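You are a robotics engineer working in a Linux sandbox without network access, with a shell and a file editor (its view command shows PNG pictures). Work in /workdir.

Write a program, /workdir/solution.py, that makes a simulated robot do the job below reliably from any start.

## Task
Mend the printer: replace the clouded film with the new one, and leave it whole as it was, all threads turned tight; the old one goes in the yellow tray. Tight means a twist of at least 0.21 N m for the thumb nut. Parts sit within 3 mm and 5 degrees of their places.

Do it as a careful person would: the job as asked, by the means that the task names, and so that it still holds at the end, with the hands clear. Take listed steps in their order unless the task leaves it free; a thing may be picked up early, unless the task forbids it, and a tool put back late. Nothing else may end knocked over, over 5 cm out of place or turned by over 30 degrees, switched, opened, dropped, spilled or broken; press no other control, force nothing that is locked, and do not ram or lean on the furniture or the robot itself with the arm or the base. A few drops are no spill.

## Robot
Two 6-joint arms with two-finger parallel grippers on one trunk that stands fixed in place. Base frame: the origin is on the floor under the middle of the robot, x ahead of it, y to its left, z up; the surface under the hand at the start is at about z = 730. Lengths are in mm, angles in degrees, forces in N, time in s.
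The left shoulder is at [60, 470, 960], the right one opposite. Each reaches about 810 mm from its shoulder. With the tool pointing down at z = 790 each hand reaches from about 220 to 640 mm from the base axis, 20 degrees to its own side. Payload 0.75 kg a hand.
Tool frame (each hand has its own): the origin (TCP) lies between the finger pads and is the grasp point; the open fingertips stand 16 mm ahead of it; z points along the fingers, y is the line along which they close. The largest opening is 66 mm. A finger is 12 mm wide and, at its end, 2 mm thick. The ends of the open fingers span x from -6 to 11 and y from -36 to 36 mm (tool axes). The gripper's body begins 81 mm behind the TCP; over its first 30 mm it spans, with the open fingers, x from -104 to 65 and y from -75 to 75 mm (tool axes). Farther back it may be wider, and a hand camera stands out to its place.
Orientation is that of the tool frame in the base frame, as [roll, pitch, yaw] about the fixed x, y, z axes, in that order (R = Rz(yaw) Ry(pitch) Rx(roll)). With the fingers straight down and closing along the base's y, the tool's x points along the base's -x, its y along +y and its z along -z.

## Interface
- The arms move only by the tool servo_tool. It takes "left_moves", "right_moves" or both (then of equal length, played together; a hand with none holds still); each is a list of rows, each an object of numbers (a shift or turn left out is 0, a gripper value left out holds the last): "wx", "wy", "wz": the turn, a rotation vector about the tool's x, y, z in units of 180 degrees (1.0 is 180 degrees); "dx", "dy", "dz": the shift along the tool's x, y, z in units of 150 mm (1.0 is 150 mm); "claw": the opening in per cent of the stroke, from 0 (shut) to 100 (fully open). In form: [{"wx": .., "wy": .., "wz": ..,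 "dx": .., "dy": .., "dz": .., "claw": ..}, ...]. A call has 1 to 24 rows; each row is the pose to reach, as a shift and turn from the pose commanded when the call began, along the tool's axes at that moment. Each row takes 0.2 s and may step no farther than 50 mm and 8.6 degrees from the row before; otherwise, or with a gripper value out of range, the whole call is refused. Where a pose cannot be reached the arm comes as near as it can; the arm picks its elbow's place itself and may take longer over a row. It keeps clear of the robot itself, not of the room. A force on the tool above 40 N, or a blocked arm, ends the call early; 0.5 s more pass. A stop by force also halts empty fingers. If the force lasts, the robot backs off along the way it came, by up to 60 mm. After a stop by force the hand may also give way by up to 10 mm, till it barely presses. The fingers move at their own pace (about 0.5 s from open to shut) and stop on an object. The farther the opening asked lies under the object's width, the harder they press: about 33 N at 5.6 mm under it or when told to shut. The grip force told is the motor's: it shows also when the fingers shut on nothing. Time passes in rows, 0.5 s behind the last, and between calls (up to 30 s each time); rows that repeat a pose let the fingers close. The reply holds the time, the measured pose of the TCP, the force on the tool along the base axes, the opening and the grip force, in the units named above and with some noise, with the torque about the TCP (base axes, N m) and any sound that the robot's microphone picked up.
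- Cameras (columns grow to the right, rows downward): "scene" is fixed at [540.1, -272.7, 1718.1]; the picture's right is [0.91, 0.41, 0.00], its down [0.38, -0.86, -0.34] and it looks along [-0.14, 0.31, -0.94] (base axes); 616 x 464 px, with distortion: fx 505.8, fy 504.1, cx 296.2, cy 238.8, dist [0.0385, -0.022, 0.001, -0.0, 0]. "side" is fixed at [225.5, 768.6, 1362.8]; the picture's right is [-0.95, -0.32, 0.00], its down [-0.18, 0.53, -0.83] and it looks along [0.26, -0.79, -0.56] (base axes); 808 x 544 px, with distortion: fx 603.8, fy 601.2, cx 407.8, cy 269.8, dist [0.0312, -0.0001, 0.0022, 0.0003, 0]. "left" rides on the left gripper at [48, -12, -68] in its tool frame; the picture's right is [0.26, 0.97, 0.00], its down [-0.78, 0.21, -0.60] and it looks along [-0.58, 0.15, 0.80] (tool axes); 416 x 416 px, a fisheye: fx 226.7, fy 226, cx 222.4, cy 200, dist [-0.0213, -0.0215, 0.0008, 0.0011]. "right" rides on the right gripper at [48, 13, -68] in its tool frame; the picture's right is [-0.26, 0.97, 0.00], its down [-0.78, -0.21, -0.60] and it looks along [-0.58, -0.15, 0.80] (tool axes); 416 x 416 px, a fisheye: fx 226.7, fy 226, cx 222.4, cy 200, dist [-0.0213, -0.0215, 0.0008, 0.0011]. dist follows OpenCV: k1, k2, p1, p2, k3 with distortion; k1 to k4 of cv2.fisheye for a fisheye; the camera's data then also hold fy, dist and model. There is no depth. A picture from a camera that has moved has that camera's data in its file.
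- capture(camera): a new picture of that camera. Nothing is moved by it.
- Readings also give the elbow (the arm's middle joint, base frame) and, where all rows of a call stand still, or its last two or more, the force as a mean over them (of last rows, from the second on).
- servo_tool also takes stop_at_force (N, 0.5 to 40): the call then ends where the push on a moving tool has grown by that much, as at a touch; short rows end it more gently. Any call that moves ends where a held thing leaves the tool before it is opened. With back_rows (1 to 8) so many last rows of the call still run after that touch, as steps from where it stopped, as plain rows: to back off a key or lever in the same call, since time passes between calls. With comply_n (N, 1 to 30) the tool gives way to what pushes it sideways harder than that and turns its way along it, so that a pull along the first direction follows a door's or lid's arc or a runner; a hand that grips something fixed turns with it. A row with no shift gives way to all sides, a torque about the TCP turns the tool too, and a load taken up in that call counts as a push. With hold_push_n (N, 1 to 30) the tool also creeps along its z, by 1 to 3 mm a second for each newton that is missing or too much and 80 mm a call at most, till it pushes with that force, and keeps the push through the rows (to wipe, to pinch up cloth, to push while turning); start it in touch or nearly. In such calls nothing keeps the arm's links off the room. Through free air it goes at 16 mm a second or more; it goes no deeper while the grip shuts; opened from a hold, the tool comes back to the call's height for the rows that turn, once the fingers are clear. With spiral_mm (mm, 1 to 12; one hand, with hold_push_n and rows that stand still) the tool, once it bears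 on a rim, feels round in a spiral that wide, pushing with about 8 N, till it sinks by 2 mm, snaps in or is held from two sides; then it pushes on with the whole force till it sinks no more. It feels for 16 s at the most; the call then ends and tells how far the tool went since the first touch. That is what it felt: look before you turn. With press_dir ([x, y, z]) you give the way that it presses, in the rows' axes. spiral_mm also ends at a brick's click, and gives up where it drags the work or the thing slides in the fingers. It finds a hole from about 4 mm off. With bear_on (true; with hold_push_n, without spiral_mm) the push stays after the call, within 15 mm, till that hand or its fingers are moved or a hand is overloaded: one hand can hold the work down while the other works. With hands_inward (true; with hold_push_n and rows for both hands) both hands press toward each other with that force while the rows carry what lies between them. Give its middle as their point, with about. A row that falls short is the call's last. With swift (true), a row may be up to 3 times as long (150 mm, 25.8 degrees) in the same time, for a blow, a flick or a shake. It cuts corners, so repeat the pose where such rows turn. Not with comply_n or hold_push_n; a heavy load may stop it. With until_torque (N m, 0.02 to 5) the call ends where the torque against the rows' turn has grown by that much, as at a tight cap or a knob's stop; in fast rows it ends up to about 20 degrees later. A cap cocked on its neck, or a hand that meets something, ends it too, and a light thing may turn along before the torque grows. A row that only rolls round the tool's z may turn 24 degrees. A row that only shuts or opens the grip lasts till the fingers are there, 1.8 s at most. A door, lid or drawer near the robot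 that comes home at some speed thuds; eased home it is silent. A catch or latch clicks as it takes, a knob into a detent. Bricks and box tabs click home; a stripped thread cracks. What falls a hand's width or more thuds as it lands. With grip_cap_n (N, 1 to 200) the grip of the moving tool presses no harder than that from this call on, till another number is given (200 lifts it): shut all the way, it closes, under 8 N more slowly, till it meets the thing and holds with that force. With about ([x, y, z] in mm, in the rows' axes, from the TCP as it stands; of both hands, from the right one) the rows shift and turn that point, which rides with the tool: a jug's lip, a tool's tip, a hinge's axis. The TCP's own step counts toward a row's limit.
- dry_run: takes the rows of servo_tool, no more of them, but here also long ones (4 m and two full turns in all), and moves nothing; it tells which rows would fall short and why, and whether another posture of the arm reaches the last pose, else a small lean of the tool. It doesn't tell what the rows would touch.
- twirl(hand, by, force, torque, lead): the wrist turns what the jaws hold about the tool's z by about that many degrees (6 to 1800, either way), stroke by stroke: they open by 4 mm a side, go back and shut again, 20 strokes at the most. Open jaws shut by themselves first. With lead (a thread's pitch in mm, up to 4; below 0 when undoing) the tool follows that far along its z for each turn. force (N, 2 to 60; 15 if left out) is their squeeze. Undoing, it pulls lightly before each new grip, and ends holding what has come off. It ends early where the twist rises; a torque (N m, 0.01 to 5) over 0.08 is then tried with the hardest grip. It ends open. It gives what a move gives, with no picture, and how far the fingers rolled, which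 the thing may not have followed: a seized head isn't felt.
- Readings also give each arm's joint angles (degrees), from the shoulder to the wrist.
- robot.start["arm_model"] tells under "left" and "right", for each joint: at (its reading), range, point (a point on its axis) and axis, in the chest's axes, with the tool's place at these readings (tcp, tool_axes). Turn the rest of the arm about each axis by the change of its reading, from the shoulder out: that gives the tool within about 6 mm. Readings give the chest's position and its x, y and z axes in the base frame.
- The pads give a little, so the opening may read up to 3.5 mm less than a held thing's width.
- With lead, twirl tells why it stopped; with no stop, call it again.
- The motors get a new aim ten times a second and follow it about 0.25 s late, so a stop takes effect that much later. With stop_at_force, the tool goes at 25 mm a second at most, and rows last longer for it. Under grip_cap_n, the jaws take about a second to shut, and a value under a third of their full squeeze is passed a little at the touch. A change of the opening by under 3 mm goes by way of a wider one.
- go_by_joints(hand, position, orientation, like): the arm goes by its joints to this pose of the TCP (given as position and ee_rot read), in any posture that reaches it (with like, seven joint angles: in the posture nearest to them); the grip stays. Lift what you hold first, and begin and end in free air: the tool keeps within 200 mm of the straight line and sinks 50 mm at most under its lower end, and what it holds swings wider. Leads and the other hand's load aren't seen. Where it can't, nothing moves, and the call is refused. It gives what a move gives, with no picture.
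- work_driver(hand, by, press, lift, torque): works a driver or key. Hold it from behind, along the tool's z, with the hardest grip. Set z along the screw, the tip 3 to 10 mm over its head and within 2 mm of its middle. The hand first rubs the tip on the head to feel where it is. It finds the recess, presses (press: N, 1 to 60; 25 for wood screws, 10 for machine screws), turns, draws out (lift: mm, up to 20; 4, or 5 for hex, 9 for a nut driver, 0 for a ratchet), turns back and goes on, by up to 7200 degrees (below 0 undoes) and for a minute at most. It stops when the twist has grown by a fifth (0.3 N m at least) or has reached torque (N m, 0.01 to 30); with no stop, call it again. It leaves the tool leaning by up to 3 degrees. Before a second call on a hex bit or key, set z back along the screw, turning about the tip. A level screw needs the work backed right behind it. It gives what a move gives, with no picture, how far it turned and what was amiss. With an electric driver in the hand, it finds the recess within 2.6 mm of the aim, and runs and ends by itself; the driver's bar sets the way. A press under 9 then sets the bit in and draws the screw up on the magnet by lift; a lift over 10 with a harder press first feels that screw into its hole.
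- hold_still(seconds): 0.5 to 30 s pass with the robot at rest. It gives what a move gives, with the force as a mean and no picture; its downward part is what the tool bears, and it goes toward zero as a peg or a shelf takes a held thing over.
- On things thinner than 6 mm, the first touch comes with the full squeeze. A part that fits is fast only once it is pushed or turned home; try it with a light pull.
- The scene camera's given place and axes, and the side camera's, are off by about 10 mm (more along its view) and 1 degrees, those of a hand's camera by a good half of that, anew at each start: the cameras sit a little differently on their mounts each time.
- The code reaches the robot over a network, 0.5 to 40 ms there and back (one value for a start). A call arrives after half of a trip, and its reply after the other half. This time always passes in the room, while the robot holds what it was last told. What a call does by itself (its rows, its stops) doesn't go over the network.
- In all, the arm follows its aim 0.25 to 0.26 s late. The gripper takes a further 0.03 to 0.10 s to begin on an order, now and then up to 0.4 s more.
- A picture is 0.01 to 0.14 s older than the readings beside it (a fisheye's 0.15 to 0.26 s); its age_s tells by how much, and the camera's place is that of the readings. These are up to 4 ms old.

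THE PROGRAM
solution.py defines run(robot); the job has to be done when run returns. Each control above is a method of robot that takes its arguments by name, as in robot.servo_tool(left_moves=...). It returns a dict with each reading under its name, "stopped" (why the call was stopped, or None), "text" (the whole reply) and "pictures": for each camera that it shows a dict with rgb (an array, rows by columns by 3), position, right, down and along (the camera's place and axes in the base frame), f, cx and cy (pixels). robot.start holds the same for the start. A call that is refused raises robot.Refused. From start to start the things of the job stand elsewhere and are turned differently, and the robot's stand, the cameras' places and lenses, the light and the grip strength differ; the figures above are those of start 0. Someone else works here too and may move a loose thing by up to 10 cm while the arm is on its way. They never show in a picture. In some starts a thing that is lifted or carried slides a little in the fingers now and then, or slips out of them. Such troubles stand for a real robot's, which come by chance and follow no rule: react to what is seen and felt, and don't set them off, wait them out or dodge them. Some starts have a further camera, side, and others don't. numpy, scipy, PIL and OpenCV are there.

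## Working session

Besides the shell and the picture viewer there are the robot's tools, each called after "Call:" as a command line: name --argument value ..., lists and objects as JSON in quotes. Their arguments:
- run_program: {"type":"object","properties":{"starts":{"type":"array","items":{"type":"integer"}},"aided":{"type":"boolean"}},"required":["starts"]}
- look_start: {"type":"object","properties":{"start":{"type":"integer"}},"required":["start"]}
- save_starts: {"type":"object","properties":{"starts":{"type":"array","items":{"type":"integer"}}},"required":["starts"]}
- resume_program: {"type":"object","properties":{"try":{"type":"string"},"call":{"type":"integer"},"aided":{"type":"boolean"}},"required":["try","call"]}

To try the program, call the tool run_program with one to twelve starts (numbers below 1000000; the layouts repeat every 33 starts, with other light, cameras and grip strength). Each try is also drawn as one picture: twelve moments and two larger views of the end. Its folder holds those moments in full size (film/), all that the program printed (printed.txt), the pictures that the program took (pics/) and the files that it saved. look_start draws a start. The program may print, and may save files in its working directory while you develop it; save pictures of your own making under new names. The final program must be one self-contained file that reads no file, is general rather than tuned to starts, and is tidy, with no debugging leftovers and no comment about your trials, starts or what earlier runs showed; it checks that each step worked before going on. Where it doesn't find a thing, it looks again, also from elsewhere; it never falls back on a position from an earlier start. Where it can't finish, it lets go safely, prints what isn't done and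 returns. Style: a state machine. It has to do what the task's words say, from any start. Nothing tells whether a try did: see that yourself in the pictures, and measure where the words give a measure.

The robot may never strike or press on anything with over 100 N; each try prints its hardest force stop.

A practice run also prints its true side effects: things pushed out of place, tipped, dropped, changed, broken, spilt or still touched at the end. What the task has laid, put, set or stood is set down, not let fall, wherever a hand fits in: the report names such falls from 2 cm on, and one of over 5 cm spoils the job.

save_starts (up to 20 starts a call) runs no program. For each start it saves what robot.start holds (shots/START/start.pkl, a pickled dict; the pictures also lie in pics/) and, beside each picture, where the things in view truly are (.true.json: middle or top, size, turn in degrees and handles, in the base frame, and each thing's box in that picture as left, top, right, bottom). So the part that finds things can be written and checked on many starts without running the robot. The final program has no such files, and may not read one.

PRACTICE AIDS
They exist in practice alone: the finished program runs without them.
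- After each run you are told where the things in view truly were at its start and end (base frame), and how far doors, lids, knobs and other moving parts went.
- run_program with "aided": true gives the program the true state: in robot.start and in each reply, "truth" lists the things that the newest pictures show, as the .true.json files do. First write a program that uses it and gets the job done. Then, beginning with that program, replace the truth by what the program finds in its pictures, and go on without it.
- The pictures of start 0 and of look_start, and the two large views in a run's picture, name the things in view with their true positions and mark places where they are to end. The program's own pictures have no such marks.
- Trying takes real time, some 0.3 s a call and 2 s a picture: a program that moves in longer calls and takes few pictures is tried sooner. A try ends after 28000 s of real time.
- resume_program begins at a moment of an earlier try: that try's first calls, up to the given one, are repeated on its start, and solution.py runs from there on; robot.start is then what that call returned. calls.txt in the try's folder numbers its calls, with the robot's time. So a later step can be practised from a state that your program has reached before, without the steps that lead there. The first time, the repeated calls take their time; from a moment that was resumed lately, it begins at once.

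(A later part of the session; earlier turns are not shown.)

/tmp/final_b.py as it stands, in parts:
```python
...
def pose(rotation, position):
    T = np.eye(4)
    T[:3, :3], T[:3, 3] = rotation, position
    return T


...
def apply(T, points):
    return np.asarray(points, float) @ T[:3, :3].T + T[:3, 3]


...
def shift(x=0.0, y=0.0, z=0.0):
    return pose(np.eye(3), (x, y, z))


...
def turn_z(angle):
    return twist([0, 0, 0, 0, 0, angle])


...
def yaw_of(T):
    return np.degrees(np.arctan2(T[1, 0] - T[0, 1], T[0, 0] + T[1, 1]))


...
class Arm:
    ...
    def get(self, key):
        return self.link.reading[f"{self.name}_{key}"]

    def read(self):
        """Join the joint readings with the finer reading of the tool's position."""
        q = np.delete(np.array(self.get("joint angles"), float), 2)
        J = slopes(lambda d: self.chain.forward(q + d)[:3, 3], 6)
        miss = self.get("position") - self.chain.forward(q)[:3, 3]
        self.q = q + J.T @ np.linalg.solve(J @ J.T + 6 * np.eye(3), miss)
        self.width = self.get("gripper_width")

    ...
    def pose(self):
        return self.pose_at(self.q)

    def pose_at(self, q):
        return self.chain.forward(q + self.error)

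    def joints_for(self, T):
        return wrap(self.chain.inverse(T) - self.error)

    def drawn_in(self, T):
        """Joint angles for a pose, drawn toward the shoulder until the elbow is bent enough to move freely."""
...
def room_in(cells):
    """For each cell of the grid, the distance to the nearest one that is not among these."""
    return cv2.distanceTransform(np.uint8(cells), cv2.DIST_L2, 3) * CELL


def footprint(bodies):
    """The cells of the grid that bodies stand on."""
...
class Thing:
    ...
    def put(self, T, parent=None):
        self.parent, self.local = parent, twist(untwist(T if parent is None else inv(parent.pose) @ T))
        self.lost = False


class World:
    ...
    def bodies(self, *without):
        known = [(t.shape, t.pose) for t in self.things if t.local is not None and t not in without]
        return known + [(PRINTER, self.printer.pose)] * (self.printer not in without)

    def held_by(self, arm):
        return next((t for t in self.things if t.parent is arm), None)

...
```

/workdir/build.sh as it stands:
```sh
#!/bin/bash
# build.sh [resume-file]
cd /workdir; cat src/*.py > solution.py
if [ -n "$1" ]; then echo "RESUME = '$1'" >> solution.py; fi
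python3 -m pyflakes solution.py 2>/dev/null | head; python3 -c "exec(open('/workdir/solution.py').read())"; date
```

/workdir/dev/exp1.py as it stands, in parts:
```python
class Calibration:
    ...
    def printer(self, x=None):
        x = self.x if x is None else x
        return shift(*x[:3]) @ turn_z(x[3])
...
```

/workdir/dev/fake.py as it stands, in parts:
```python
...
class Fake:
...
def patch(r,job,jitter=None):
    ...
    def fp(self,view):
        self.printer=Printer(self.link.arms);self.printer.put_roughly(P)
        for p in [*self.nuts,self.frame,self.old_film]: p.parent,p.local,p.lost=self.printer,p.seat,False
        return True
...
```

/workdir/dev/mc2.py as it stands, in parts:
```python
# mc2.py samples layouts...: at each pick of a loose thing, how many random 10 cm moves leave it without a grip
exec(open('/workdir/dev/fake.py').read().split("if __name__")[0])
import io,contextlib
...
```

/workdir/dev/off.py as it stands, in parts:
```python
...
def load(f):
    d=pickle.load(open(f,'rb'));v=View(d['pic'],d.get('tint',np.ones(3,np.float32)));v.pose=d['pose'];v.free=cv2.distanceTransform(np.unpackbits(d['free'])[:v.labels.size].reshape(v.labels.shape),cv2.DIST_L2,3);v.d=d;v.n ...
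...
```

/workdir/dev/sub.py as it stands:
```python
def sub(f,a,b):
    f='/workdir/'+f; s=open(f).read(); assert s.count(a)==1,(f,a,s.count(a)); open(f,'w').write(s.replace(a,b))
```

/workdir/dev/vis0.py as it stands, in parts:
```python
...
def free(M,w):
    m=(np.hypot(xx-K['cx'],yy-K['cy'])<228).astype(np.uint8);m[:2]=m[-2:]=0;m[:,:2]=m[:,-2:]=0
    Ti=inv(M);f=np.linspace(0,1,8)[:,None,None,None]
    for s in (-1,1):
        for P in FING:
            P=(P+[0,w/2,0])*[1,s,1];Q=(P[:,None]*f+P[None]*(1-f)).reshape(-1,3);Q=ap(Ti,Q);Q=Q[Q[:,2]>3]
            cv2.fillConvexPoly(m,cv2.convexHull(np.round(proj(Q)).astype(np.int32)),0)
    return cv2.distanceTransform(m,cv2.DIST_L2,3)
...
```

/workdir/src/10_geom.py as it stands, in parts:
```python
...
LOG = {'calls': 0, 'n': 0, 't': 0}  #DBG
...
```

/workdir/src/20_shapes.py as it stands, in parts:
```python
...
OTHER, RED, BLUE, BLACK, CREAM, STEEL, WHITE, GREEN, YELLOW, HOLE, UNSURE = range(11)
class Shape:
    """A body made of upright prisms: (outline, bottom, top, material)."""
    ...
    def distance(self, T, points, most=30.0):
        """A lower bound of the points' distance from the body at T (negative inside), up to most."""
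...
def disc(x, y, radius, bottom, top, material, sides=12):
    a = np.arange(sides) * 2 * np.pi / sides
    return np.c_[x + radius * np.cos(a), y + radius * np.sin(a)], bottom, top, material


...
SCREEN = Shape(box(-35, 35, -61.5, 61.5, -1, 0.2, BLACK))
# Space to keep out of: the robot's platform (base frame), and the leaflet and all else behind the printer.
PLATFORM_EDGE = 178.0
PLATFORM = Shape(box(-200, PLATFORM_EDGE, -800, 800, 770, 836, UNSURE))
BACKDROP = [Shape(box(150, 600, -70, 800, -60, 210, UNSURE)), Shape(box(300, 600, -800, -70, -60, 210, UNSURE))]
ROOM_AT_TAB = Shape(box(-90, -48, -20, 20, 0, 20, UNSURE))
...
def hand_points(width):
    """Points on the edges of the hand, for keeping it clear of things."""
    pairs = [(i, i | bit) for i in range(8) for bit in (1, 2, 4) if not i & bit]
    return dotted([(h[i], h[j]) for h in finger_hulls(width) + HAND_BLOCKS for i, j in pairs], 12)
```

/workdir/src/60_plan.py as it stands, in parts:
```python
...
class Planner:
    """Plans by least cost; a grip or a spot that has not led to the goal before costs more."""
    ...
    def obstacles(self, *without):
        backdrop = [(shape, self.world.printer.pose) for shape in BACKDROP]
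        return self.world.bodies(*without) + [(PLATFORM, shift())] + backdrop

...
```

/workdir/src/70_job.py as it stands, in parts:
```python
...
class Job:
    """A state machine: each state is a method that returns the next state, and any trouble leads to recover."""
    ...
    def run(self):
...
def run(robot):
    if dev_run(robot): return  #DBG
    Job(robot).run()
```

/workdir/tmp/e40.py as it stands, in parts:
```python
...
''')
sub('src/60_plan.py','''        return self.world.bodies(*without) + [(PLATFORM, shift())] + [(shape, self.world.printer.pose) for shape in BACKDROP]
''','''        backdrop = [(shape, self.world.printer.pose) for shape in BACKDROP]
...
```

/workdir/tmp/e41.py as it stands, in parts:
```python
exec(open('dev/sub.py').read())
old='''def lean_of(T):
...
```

```bash
cd /workdir && ls runs/050_start728/film runs/049_start728/film; python3 - <<'E'
import pickle,glob,numpy as np
for f in sorted(glob.glob('shots/*/start.pkl'),key=lambda f:int(f.split('/')[1]))[:40]:
    s=pickle.load(open(f,'rb'))
    for c in ('scene','side'):
        p=s['pictures'].get(c)
        if not p: continue
        o=[]
        for y in (470,-470):
            d=np.array([60,y,870])-p['position'];z=d@p['along'];u=p['f']*(d@p['right'])/z+p['cx'];v=p['f']*(d@p['down'])/z+p['cy']
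            H,W=p['rgb'].shape[:2]
            if z>0 and 50<u<W-50 and 50<v<H-50:o.append((y,int(u),int(v)))
        if o: print(f.split('/')[1],c,np.round(p['position']),o)
E
```

```text
runs/049_start728/film:
00_0s.png
01_31s.png
02_54s.png
03_96s.png
04_133s.png
05_192s.png
06_238s.png
07_329s.png
08_433s.png
09_563s.png
10_619s.png
11_652s.png

runs/050_start728/film:
00_0s.png
01_16s.png
02_47s.png
03_68s.png
04_87s.png
05_108s.png
06_139s.png
07_163s.png
08_192s.png
09_230s.png
10_287s.png
11_335s.png
0 side [ 226.  769. 1363.] [(-470, 682, 162)]
1 side [ 646.  565. 1542.] [(470, 719, 384), (-470, 429, 100)]
2 scene [ 353.   16. 1804.] [(470, 526, 333), (-470, 241, 57)]
2 side [ 207.  716. 1200.] [(-470, 599, 186)]
3 scene [ -80. -149. 2086.] [(470, 53, 286)]
3 side [ 722. -466. 1549.] [(470, 422, 59)]
4 side [ 168.  662. 1572.] [(-470, 716, 126)]
5 scene [ 173.   61. 1827.] [(470, 58, 348)]
5 side [ 268.  880. 1241.] [(-470, 613, 129)]
6 side [ -125. -1199.  1263.] [(470, 209, 203), (-470, 320, 383)]
7 scene [ 680.  188. 1752.] [(470, 518, 143)]
7 side [  76.   69. 1752.] [(470, 85, 483)]
8 scene [ 288.   30. 2201.] [(470, 75, 380)]
9 scene [ 548.  -38. 1806.] [(-470, 86, 51)]
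10 scene [ -11.   95. 2107.] [(-470, 556, 337)]
10 side [ 762. -679. 1520.] [(-470, 52, 300)]
11 scene [ 469.  164. 1827.] [(470, 492, 229)]
11 side [ 233.  826. 1249.] [(-470, 687, 142)]
12 scene [  -4.   27. 2099.] [(470, 61, 407), (-470, 560, 412)]
12 side [ 154.  860. 1786.] [(-470, 662, 138)]
13 side [-189. -641. 1892.] [(470, 65, 272)]
14 side [ 228. -790. 1422.] [(470, 212, 97)]
15 scene [ 420. -234. 2206.] [(-470, 93, 387)]
15 side [-203. -554. 1510.] [(470, 51, 210)]
16 scene [ 450. -190. 1889.] [(-470, 95, 336)]
16 side [ 256.  747. 1447.] [(-470, 670, 156)]
17 scene [ 435.  198. 1768.] [(470, 491, 177)]
17 side [ 128.  689. 1481.] [(-470, 679, 134)]
18 side [ 678. -408. 1568.] [(470, 381, 66)]
19 side [-181. -491. 1422.] [(470, 54, 217)]
20 side [ 252. 1038. 1489.] [(-470, 614, 164)]
21 side [ -29.  759. 1822.] [(-470, 728, 164)]
22 side [ 485.  642. 1413.] [(-470, 467, 116)]
23 side [  -36. -1338.  1841.] [(470, 241, 189), (-470, 308, 442)]
24 side [ 373.  768. 1465.] [(-470, 643, 102)]
25 side [ 645. -495. 1569.] [(470, 425, 63), (-470, 74, 374)]
29 side [  83.  831. 1197.] [(-470, 678, 183)]
30 side [-154. 1006. 1563.] [(470, 491, 447), (-470, 695, 141)]
31 side [ 625. -593. 1382.] [(470, 397, 85)]
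32 scene [ 501. -231. 1809.] [(-470, 54, 277)]
32 side [ 127. 1070. 1226.] [(470, 653, 457), (-470, 628, 216)]
201 side [-356.  854. 1540.] [(-470, 721, 267)]
500 side [ 702. -534. 1520.] [(470, 413, 80)]
501 side [ 710. -692. 1938.] [(-470, 152, 337)]
502 scene [ 587.  150. 1784.] [(470, 515, 127)]
502 side [ 187.  775. 1411.] [(-470, 695, 140)]
503 side [  78. 1096. 1592.] [(-470, 684, 170)]
504 scene [ 466. -129. 1819.] [(-470, 81, 356)]
504 side [ 126.  672. 1896.] [(-470, 665, 153)]
505 side [ 140. -784. 1429.] [(470, 83, 130)]
```

View /workdir/runs/049_start728/pics/237_scene.png

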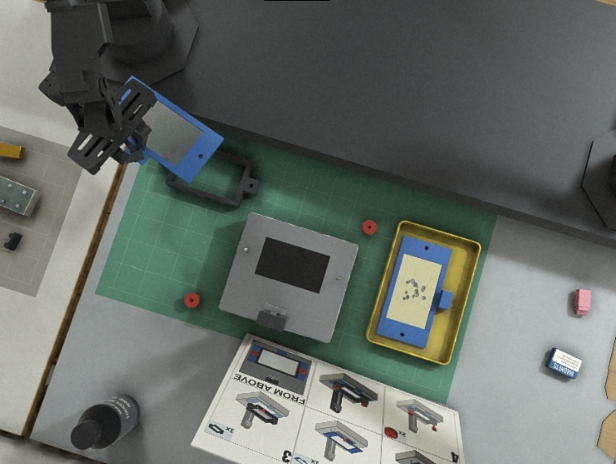

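```bash
cd /workdir && cat > dev/bases.py <<'E'
import pickle,numpy as np,cv2,sys
prisms=eval(sys.argv[1]) if len(sys.argv)>1 else []
ims=[]
for i,c,y in ((6,'side',-470),(32,'side',470),(1,'side',470),(25,'side',470),(29,'side',-470),(11,'scene',470)):
    p=pickle.load(open(f'shots/{i}/start.pkl','rb'))['pictures'][c]
    def pr(X):
        d=np.array(X,float)-p['position'];z=d@p['along'];x,yy=d@p['right']/z,d@p['down']/z;r=x*x+yy*yy;k=1+p['dist'][0]*r+p['dist'][1]*r*r
        return np.array([p['f']*x*k+p['cx'],p['fy']*yy*k+p['cy']]).T,z
    c0,z=pr([60,y,890]);s=1.25*z/p['f']
    M=np.array([[s,0,210-s*c0[0]],[0,s,190-s*c0[1]]])
    im=cv2.warpAffine(np.uint8(255*(p['rgb'][...,::-1]/255)**0.5),M,(420,380),flags=cv2.INTER_CUBIC)
    for r,z0,z1,n in prisms:
        a=np.arange(n)*2*np.pi/n
        for zz in (z0,z1):
            q=pr(np.c_[60+r*np.cos(a),y+r*np.sin(a),np.full(n,zz)])[0]
            cv2.polylines(im,[np.int32(q*s+M[:,2])],True,(0,255,0) if zz==z1 else (0,0,255),1)
    cv2.putText(im,f'{i} {c} {y}',(3,12),0,0.45,(0,255,255),1);ims.append(im)
cv2.imwrite('/tmp/bases.png',np.vstack([np.hstack(ims[:3]),np.hstack(ims[3:])]))
E
python3 dev/bases.py "[(120,836,875,8)]"
```

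```text
(no output)
```

View /tmp/bases.png

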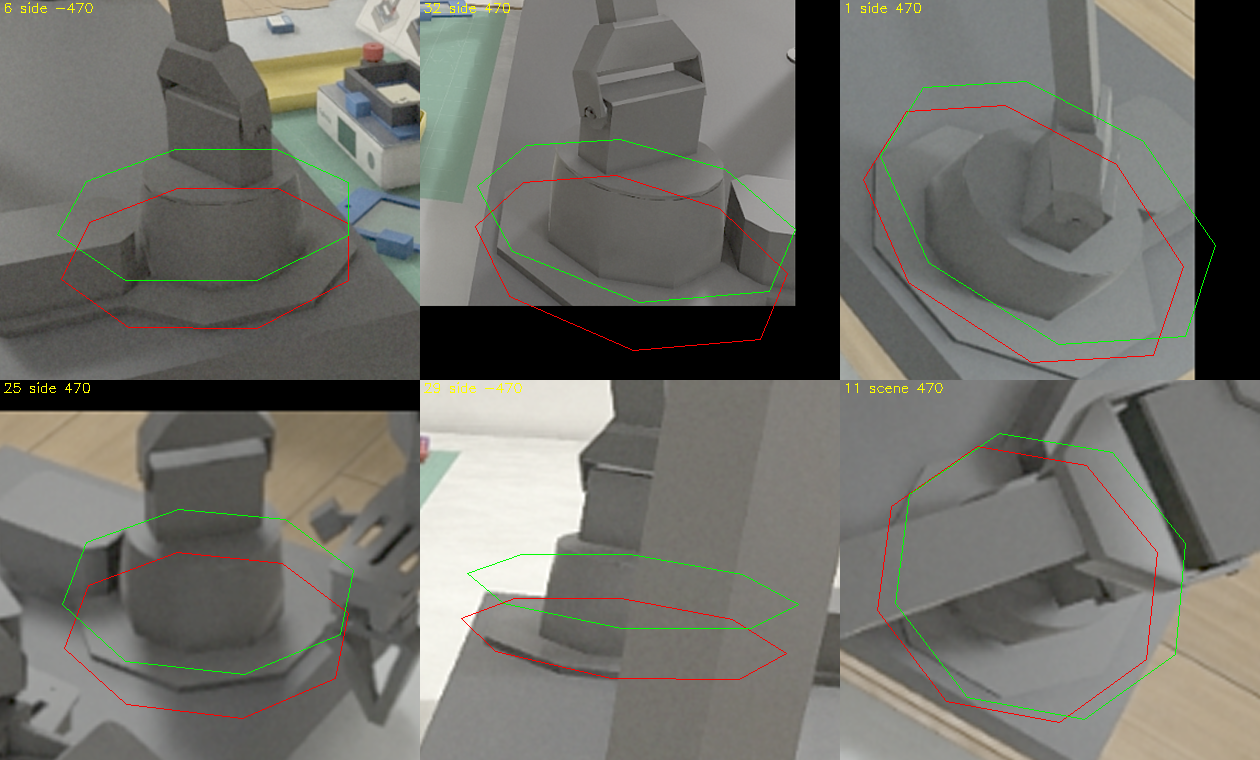

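```bash
cd /workdir && export OMP_NUM_THREADS=1 OPENBLAS_NUM_THREADS=1 && cat dev/off.py | head -20; cat dev/mc2.py; python3 - <<'E'
exec(open('dev/sub.py').read())
sub('src/20_shapes.py','''# Space to keep out of: the robot's platform (base frame), and the leaflet and all else behind the printer.
''','''# Space to keep out of: the robot's platform (base frame), the foot of each arm (from its shoulder),
# and the leaflet and all else behind the printer.
''')
sub('src/20_shapes.py','''BACKDROP = [''','''ARM_FOOT = Shape(disc(0, 0, 112, -124, -115, UNSURE), disc(0, 0, 76, -115, -50, UNSURE), disc(0, 0, 60, -50, 120, UNSURE))
BACKDROP = [''')
E
./build.sh; cat > dev/footcheck.py <<'E'
exec(open('/workdir/dev/fake.py').read().split("if __name__")[0])
trace=lambda *a:None
route=Planner.route
def rt(self,arm,goal,opening):
    path=route(self,arm,goal,opening);load=self.world.held_by(arm);pts=hand_points(round(opening))
    if load: pts=np.r_[pts,apply(load.local,load.shape.points)]
    d=[min(ARM_FOOT.distance(shift(*a.chain.shoulder),apply(arm.pose_at(q),pts),60) for a in self.arms) for q in path]
    if min(d)<25: print('   layout',i,LOG['state'],'foot gap %.0f in row %d of %d'%(min(d),np.argmin(d)+1,len(d)),'first<0:',np.argmax(np.less(d,0))+1)
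    return path
Planner.route=rt
for i in map(int,sys.argv[1:]):
    r=Fake(i);job=Job(r);patch(r,job);job.run()
E
(python3 dev/footcheck.py $(seq 0 16) & python3 dev/footcheck.py $(seq 17 32); wait) | sort | uniq -c
```

```text
import glob
for f in sorted(glob.glob('/workdir/src/*.py')): exec(compile(open(f).read(),f,'exec'))
def load(f):
    d=pickle.load(open(f,'rb'));v=View(d['pic'],d.get('tint',np.ones(3,np.float32)));v.pose=d['pose'];v.free=cv2.distanceTransform(np.unpackbits(d['free'])[:v.labels.size].reshape(v.labels.shape),cv2.DIST_L2,3);v.d=d;v.n=0;return v
def draw(v,bodies,S=3,crop=None,alledges=False):
    im=cv2.resize((255*(np.clip(v.image,0,255)/255)**0.75).astype(np.uint8)[...,::-1],None,fx=S,fy=S,interpolation=cv2.INTER_CUBIC)
    cs,_=cv2.findContours(cv2.resize((v.free>0).astype(np.uint8),None,fx=S,fy=S,interpolation=0),cv2.RETR_LIST,cv2.CHAIN_APPROX_NONE);cv2.drawContours(im,cs,-1,(120,60,120),1)
    for sh,T in bodies:
        if alledges:
            p=(apply(T,sh.edges)[:,:1]*np.linspace(0,1,40)[:,None]+apply(T,sh.edges)[:,1:]*np.linspace(1,0,40)[:,None]).reshape(-1,3)
            d=cast(bodies,p/norm(p)[:,None])[0];px=v.project(p[d>norm(p)-0.5])
        else: px=visible_edges(v,sh,T,bodies)[1]
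        for x,y in px: cv2.circle(im,(int((x+.5)*S),int((y+.5)*S)),1,(0,255,255),-1)
    if crop: x,y,r=[int(c*S) for c in crop];im=cv2.copyMakeBorder(im,r,r,r,r,0)[y:y+2*r,x:x+2*r]
    return im
def sheet(ims,cols,out='/workdir/tmp/m.png'):
    ims=list(ims);H=max(i.shape[0] for i in ims);W=max(i.shape[1] for i in ims)
    ims=[cv2.copyMakeBorder(i,0,H-i.shape[0],0,W-i.shape[1],0) for i in ims]
    while len(ims)%cols: ims.append(ims[0]*0)
    cv2.imwrite(out,np.vstack([np.hstack(ims[i:i+cols]) for i in range(0,len(ims),cols)]))
# mc2.py samples layouts...: at each pick of a loose thing, how many random 10 cm moves leave it without a grip
exec(open('/workdir/dev/fake.py').read().split("if __name__")[0])
import io,contextlib
pick0=Job.pick
def one(i,n):
    global trace
    rng=np.random.default_rng(i);r=Fake(i);job=Job(r);patch(r,job);w=job.world;p=job.planner
    trace=lambda *a: None
    def pick(self):
        th=self.thing
        if th.parent is None:
            T0=th.pose;bad=[];k=0;tried=list(p.tried)
            free=room_in(~footprint(w.bodies(th)+[(s,w.printer.pose) for s in BACKDROP]))
            while k<n:
                a=rng.uniform(0,6.3);d=rng.uniform(30,100);T=shift(d*np.cos(a),d*np.sin(a))@T0@turn_z(rng.uniform(-20,20))
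                fp=footprint([(th.shape,T)])
                if not(fp.any() and free[fp].min()>5 and apply(T,th.shape.points)[:,0].min()>w.printer.x[0]-235): continue
                k+=1;th.put(T);p.tried=list(tried)
                try:
                    pl=p.plan(th,self.goal)
                    if pl.parent is None: bad.append('re')
                    keep=pl.arm.q;pl.arm.q=pl.arm.joints_for(job.rest_pose(pl.arm))
                    try: p.route(pl.arm,backed_off(T@pl.grip.tool,HOVER),pl.grip.width+14)
                    finally: pl.arm.q=keep
                except Trouble as e: bad.append((str(e)[-22:-18] if 'clear' in str(e) else '',*(inv(w.printer.pose)@T)[:2,3].round().astype(int).tolist(),round(yaw_of(T)),'gap',int(free[fp].min())))
            th.put(T0);p.tried=tried
            print(i,w.printer.x[:2],th.name,(inv(w.printer.pose)@T0)[:2,3].round(),'regrips',bad.count('re'),[b for b in bad if b!='re'],file=sys.stderr,flush=True)
        return pick0(self)
    Job.pick=pick
    with contextlib.redirect_stdout(io.StringIO()) as s: job.run()
    if not s.getvalue().startswith('The new'): print(s.getvalue())
for i in sys.argv[2:]: one(int(i),int(sys.argv[1]))
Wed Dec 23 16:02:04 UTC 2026
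      1    layout 16 mount new film foot gap 21 in row 8 of 37 first<0: 1
      1    layout 2 mount new film foot gap 0 in row 11 of 40 first<0: 1
      1    layout 22 mount new film foot gap 21 in row 12 of 37 first<0: 1
      1    layout 30 pick frame foot gap 22 in row 4 of 17 first<0: 1
     33 The new film is in, both thumb nuts are tight, and the clouded film lies in the tray.
```

```bash
cd /workdir && export OMP_NUM_THREADS=1 OPENBLAS_NUM_THREADS=1 && python3 - <<'E'
exec(open('dev/sub.py').read())
sub('src/60_plan.py','''        return self.world.bodies(*without) + [(PLATFORM, shift())] + backdrop''','''        feet = [(ARM_FOOT, shift(*arm.chain.shoulder)) for arm in self.arms]
        return self.world.bodies(*without) + [(PLATFORM, shift())] + feet + backdrop''')
sub('src/20_shapes.py','''ARM_FOOT = Shape(disc(0, 0, 112, -124, -115, UNSURE), disc(0, 0, 76, -115, -50, UNSURE), disc(0, 0, 60, -50, 120, UNSURE))''',
'''ARM_FOOT = Shape(*[disc(0, 0, radius, -124, top, UNSURE) for radius, top in ((112, -115), (82, -45), (65, 120))])''')
E
./build.sh; (python3 dev/footcheck.py $(seq 0 16) & python3 dev/footcheck.py $(seq 17 32); wait) | sort | uniq -c
cat > dev/mc3.py <<'E'
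# whole fake jobs with the new film, the frame or a nut moved at random before its pick
exec(open('/workdir/dev/fake.py').read().split("if __name__")[0])
import io,contextlib
trace=lambda *a: None
pick0=Job.pick
def one(i,seed):
    rng=np.random.default_rng([i,seed]);r=Fake(i);job=Job(r);patch(r,job);w=job.world;done=set();moves=[]
    def pick(self):
        th=self.thing
        if th.parent is None and th not in done:
            done.add(th);T0=th.pose;free=room_in(~footprint(w.bodies(th)+[(s,w.printer.pose) for s in BACKDROP]))
            for k in range(50):
                a=rng.uniform(0,6.3);d=rng.uniform(30,100);T=shift(d*np.cos(a),d*np.sin(a))@T0@turn_z(rng.uniform(-20,20));fp=footprint([(th.shape,T)])
                if fp.any() and free[fp].min()>5 and apply(T,th.shape.points)[:,0].min()>w.printer.x[0]-235:
                    th.put(T);moves.append((th.name,T[:2,3].round(),round(yaw_of(T))));break
        return pick0(self)
    Job.pick=pick
    with contextlib.redirect_stdout(io.StringIO()) as s: job.run()
    out=s.getvalue()
    print(i,seed,'ok' if out.startswith('The new') else (moves,sorted(set(out.split('\n')))),flush=True)
for seed in map(int,sys.argv[1].split(',')):
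    for i in sys.argv[2:]: one(int(i),seed)
E
(timeout 400 python3 dev/mc3.py 1 $(seq 0 32) > /tmp/m1.txt & timeout 400 python3 dev/mc3.py 2 $(seq 0 32) > /tmp/m2.txt; wait); cat /tmp/m1.txt /tmp/m2.txt | grep -c ok$; cat /tmp/m1.txt /tmp/m2.txt | grep -v ok$ | cut -c1-500
```

```text
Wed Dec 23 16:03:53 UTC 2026
      1    layout 16 mount new film foot gap 21 in row 8 of 37 first<0: 1
      1    layout 22 mount new film foot gap 21 in row 12 of 37 first<0: 1
     33 The new film is in, both thumb nuts are tight, and the clouded film lies in the tray.
63
25 1 ([('new film', array([ 439., -256.]), -70), ('frame', array([ 255., -156.]), 176), ('right thumb nut', array([ 413., -213.]), 12), ('left thumb nut', array([169., 165.]), -6)], ['', 'Not done: the left thumb nut is not screwed on tight.', 'Not done: the right thumb nut is not screwed on tight.', 'The printer is not mended.', 'pick: there is no way to move the left thumb nut', 'recover: beyond reach [  51.72   48.09   11.23    0.    120.68 -115.47]'])Traceback (most recent call last):
  File "/workdir/dev/mc3.py", line 22, in <module>
    for i in sys.argv[2:]: one(int(i),seed)
                           ~~~^^^^^^^^^^^^^
  File "/workdir/dev/mc3.py", line 18, in one
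    with contextlib.redirect_stdout(io.StringIO()) as s: job.run()
                                                         ~~~~~~~^^
  File "/workdir/src/70_job.py", line 31, in run
    state = state()
  File "/workdir/src/70_job.py", line 169, in find
    guesses = [thing.pose] if world.search(world.overview(), thing) else []
                              ~~~~~~~~~~~~^^^^^^^^^^^^^^^^^^^^^^^^^
  File "/workdir/src/50_world.py", line 256, in search
    slack = 5 if tumbled else 1 if view.fisheye else 0.1
                                   ^^^^^^^^^^^^
AttributeError: 'NoneType' object has no attribute 'fisheye'
```

```bash
cd /workdir && export OMP_NUM_THREADS=1 OPENBLAS_NUM_THREADS=1 && tail -n1 /tmp/m1.txt /tmp/m2.txt | cut -c1-80; python3 - <<'E'
exec(open('dev/sub.py').read())
sub('dev/mc3.py','pick0=Job.pick\n','pick0=Job.pick\nJob.find=lambda self: None\n')
E
(python3 dev/mc3.py 1 31 32 & python3 dev/mc3.py 2 31 32; wait) | cut -c1-500; (timeout 500 python3 dev/mc3.py 3,4 $(seq 0 32) > /tmp/m1.txt & timeout 500 python3 dev/mc3.py 5,6 $(seq 0 32) > /tmp/m2.txt; wait); cat /tmp/m1.txt /tmp/m2.txt | grep -c ok$; cat /tmp/m1.txt /tmp/m2.txt | grep -v ok$ | sed "s/'Not done[^']*', //g" | cut -c1-400
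```

```text
==> /tmp/m1.txt <==
32 1 ok

==> /tmp/m2.txt <==
30 2 ok
31 2 ([('new film', array([ 325., -157.]), 99), ('frame', array([ 618., -164.]), -12)], ['', 'mount: the right arm finds no clear way'])
31 1 ok
32 2 ok
32 1 ok
131
9 4 ([('new film', array([ 499., -383.]), 83), ('frame', array([ 312., -351.]), -165), ('right thumb nut', array([ 163., -146.]), 132)], ['', 'The printer is not mended.', 'pick: there is no way to move the right thumb nut'])
```

```bash
cd /workdir && export OMP_NUM_THREADS=1 OPENBLAS_NUM_THREADS=1 && cat > /tmp/w.py <<'E'
src=open('/workdir/dev/mc3.py').read().split("for seed in map")[0]
exec(src)
route=Planner.route
def rt(self,arm,goal,opening):
    try: return route(self,arm,goal,opening)
    except Trouble:
        load=self.world.held_by(arm);pts=np.r_[hand_points(round(opening)),apply(load.local,load.shape.points)]
        print('start',arm.pose[:3,3].round(),arm.q.round(),'goal',goal[:3,3].round(),arm.joints_for(goal).round(),file=sys.stderr)
        names=[t.name for t in self.world.things if t is not load]+['printer','platform','footL','footR','back1','back2']
        for lv in (0,20,60,120,200):
            q=arm.drawn_in(shift(z=lv)@arm.pose);T=arm.pose_at(q)
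            print(lv,T[:3,3].round(),sorted((round(s.distance(B,apply(T,pts))),n) for n,(s,B) in zip(names,self.obstacles(load)))[:2],file=sys.stderr)
        ob=self.obstacles;self.obstacles=lambda *a:[o for o in ob(*a) if o[0] is not ARM_FOOT]
        try: route(self,arm,goal,opening);print('ok without feet',file=sys.stderr)
        except Trouble: print('blocked without feet too',file=sys.stderr)
        raise
Planner.route=rt
one(31,2)
E
python3 /tmp/w.py
```

```text
31 2 ([('new film', array([ 325., -157.]), 99), ('frame', array([ 618., -164.]), -12)], ['', 'mount: the right arm finds no clear way'])start [ 570. -186.  788.] [ 24.  51.  65.  20.  54. -65.] goal [340.  -7. 879.] [ 55.  32.  81.  15.  51. -43.]
0 [ 570. -186.  788.] [(4, 'back2'), (20, 'back1')]
20 [ 570. -186.  808.] [(4, 'back2'), (20, 'back1')]
60 [ 570. -186.  848.] [(4, 'back2'), (20, 'back1')]
120 [ 570. -186.  908.] [(4, 'back2'), (20, 'back1')]
200 [ 570. -186.  988.] [(4, 'back2'), (20, 'back1')]
blocked without feet too
```

```bash
cd /workdir && export OMP_NUM_THREADS=1 OPENBLAS_NUM_THREADS=1 && python3 final.py | grep -v "in top"; grep -nE "LOG|trace|DBG|checkpoint|pickle|open\(|truth" solution.py; wc -l solution.py; cp solution.py old/final_d.py; diff old/final_c.py old/final_d.py
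```

```text
unused globals ['run']
unused methods []
unused attrs set()
unused in propose {'score'}
long [] lines 1881 trailing []
1881 solution.py
230c230,231
< # Space to keep out of: the robot's platform (base frame), and the leaflet and all else behind the printer.
---
> # Space to keep out of: the robot's platform (base frame), the foot of each arm (from its shoulder),
> # and the leaflet and all else behind the printer.
232a234
> ARM_FOOT = Shape(*[disc(0, 0, radius, -124, top, UNSURE) for radius, top in ((112, -115), (82, -45), (65, 120))])
1219c1221,1222
<         return self.world.bodies(*without) + [(PLATFORM, shift())] + backdrop
---
>         feet = [(ARM_FOOT, shift(*arm.chain.shoulder)) for arm in self.arms]
>         return self.world.bodies(*without) + [(PLATFORM, shift())] + feet + backdrop
```

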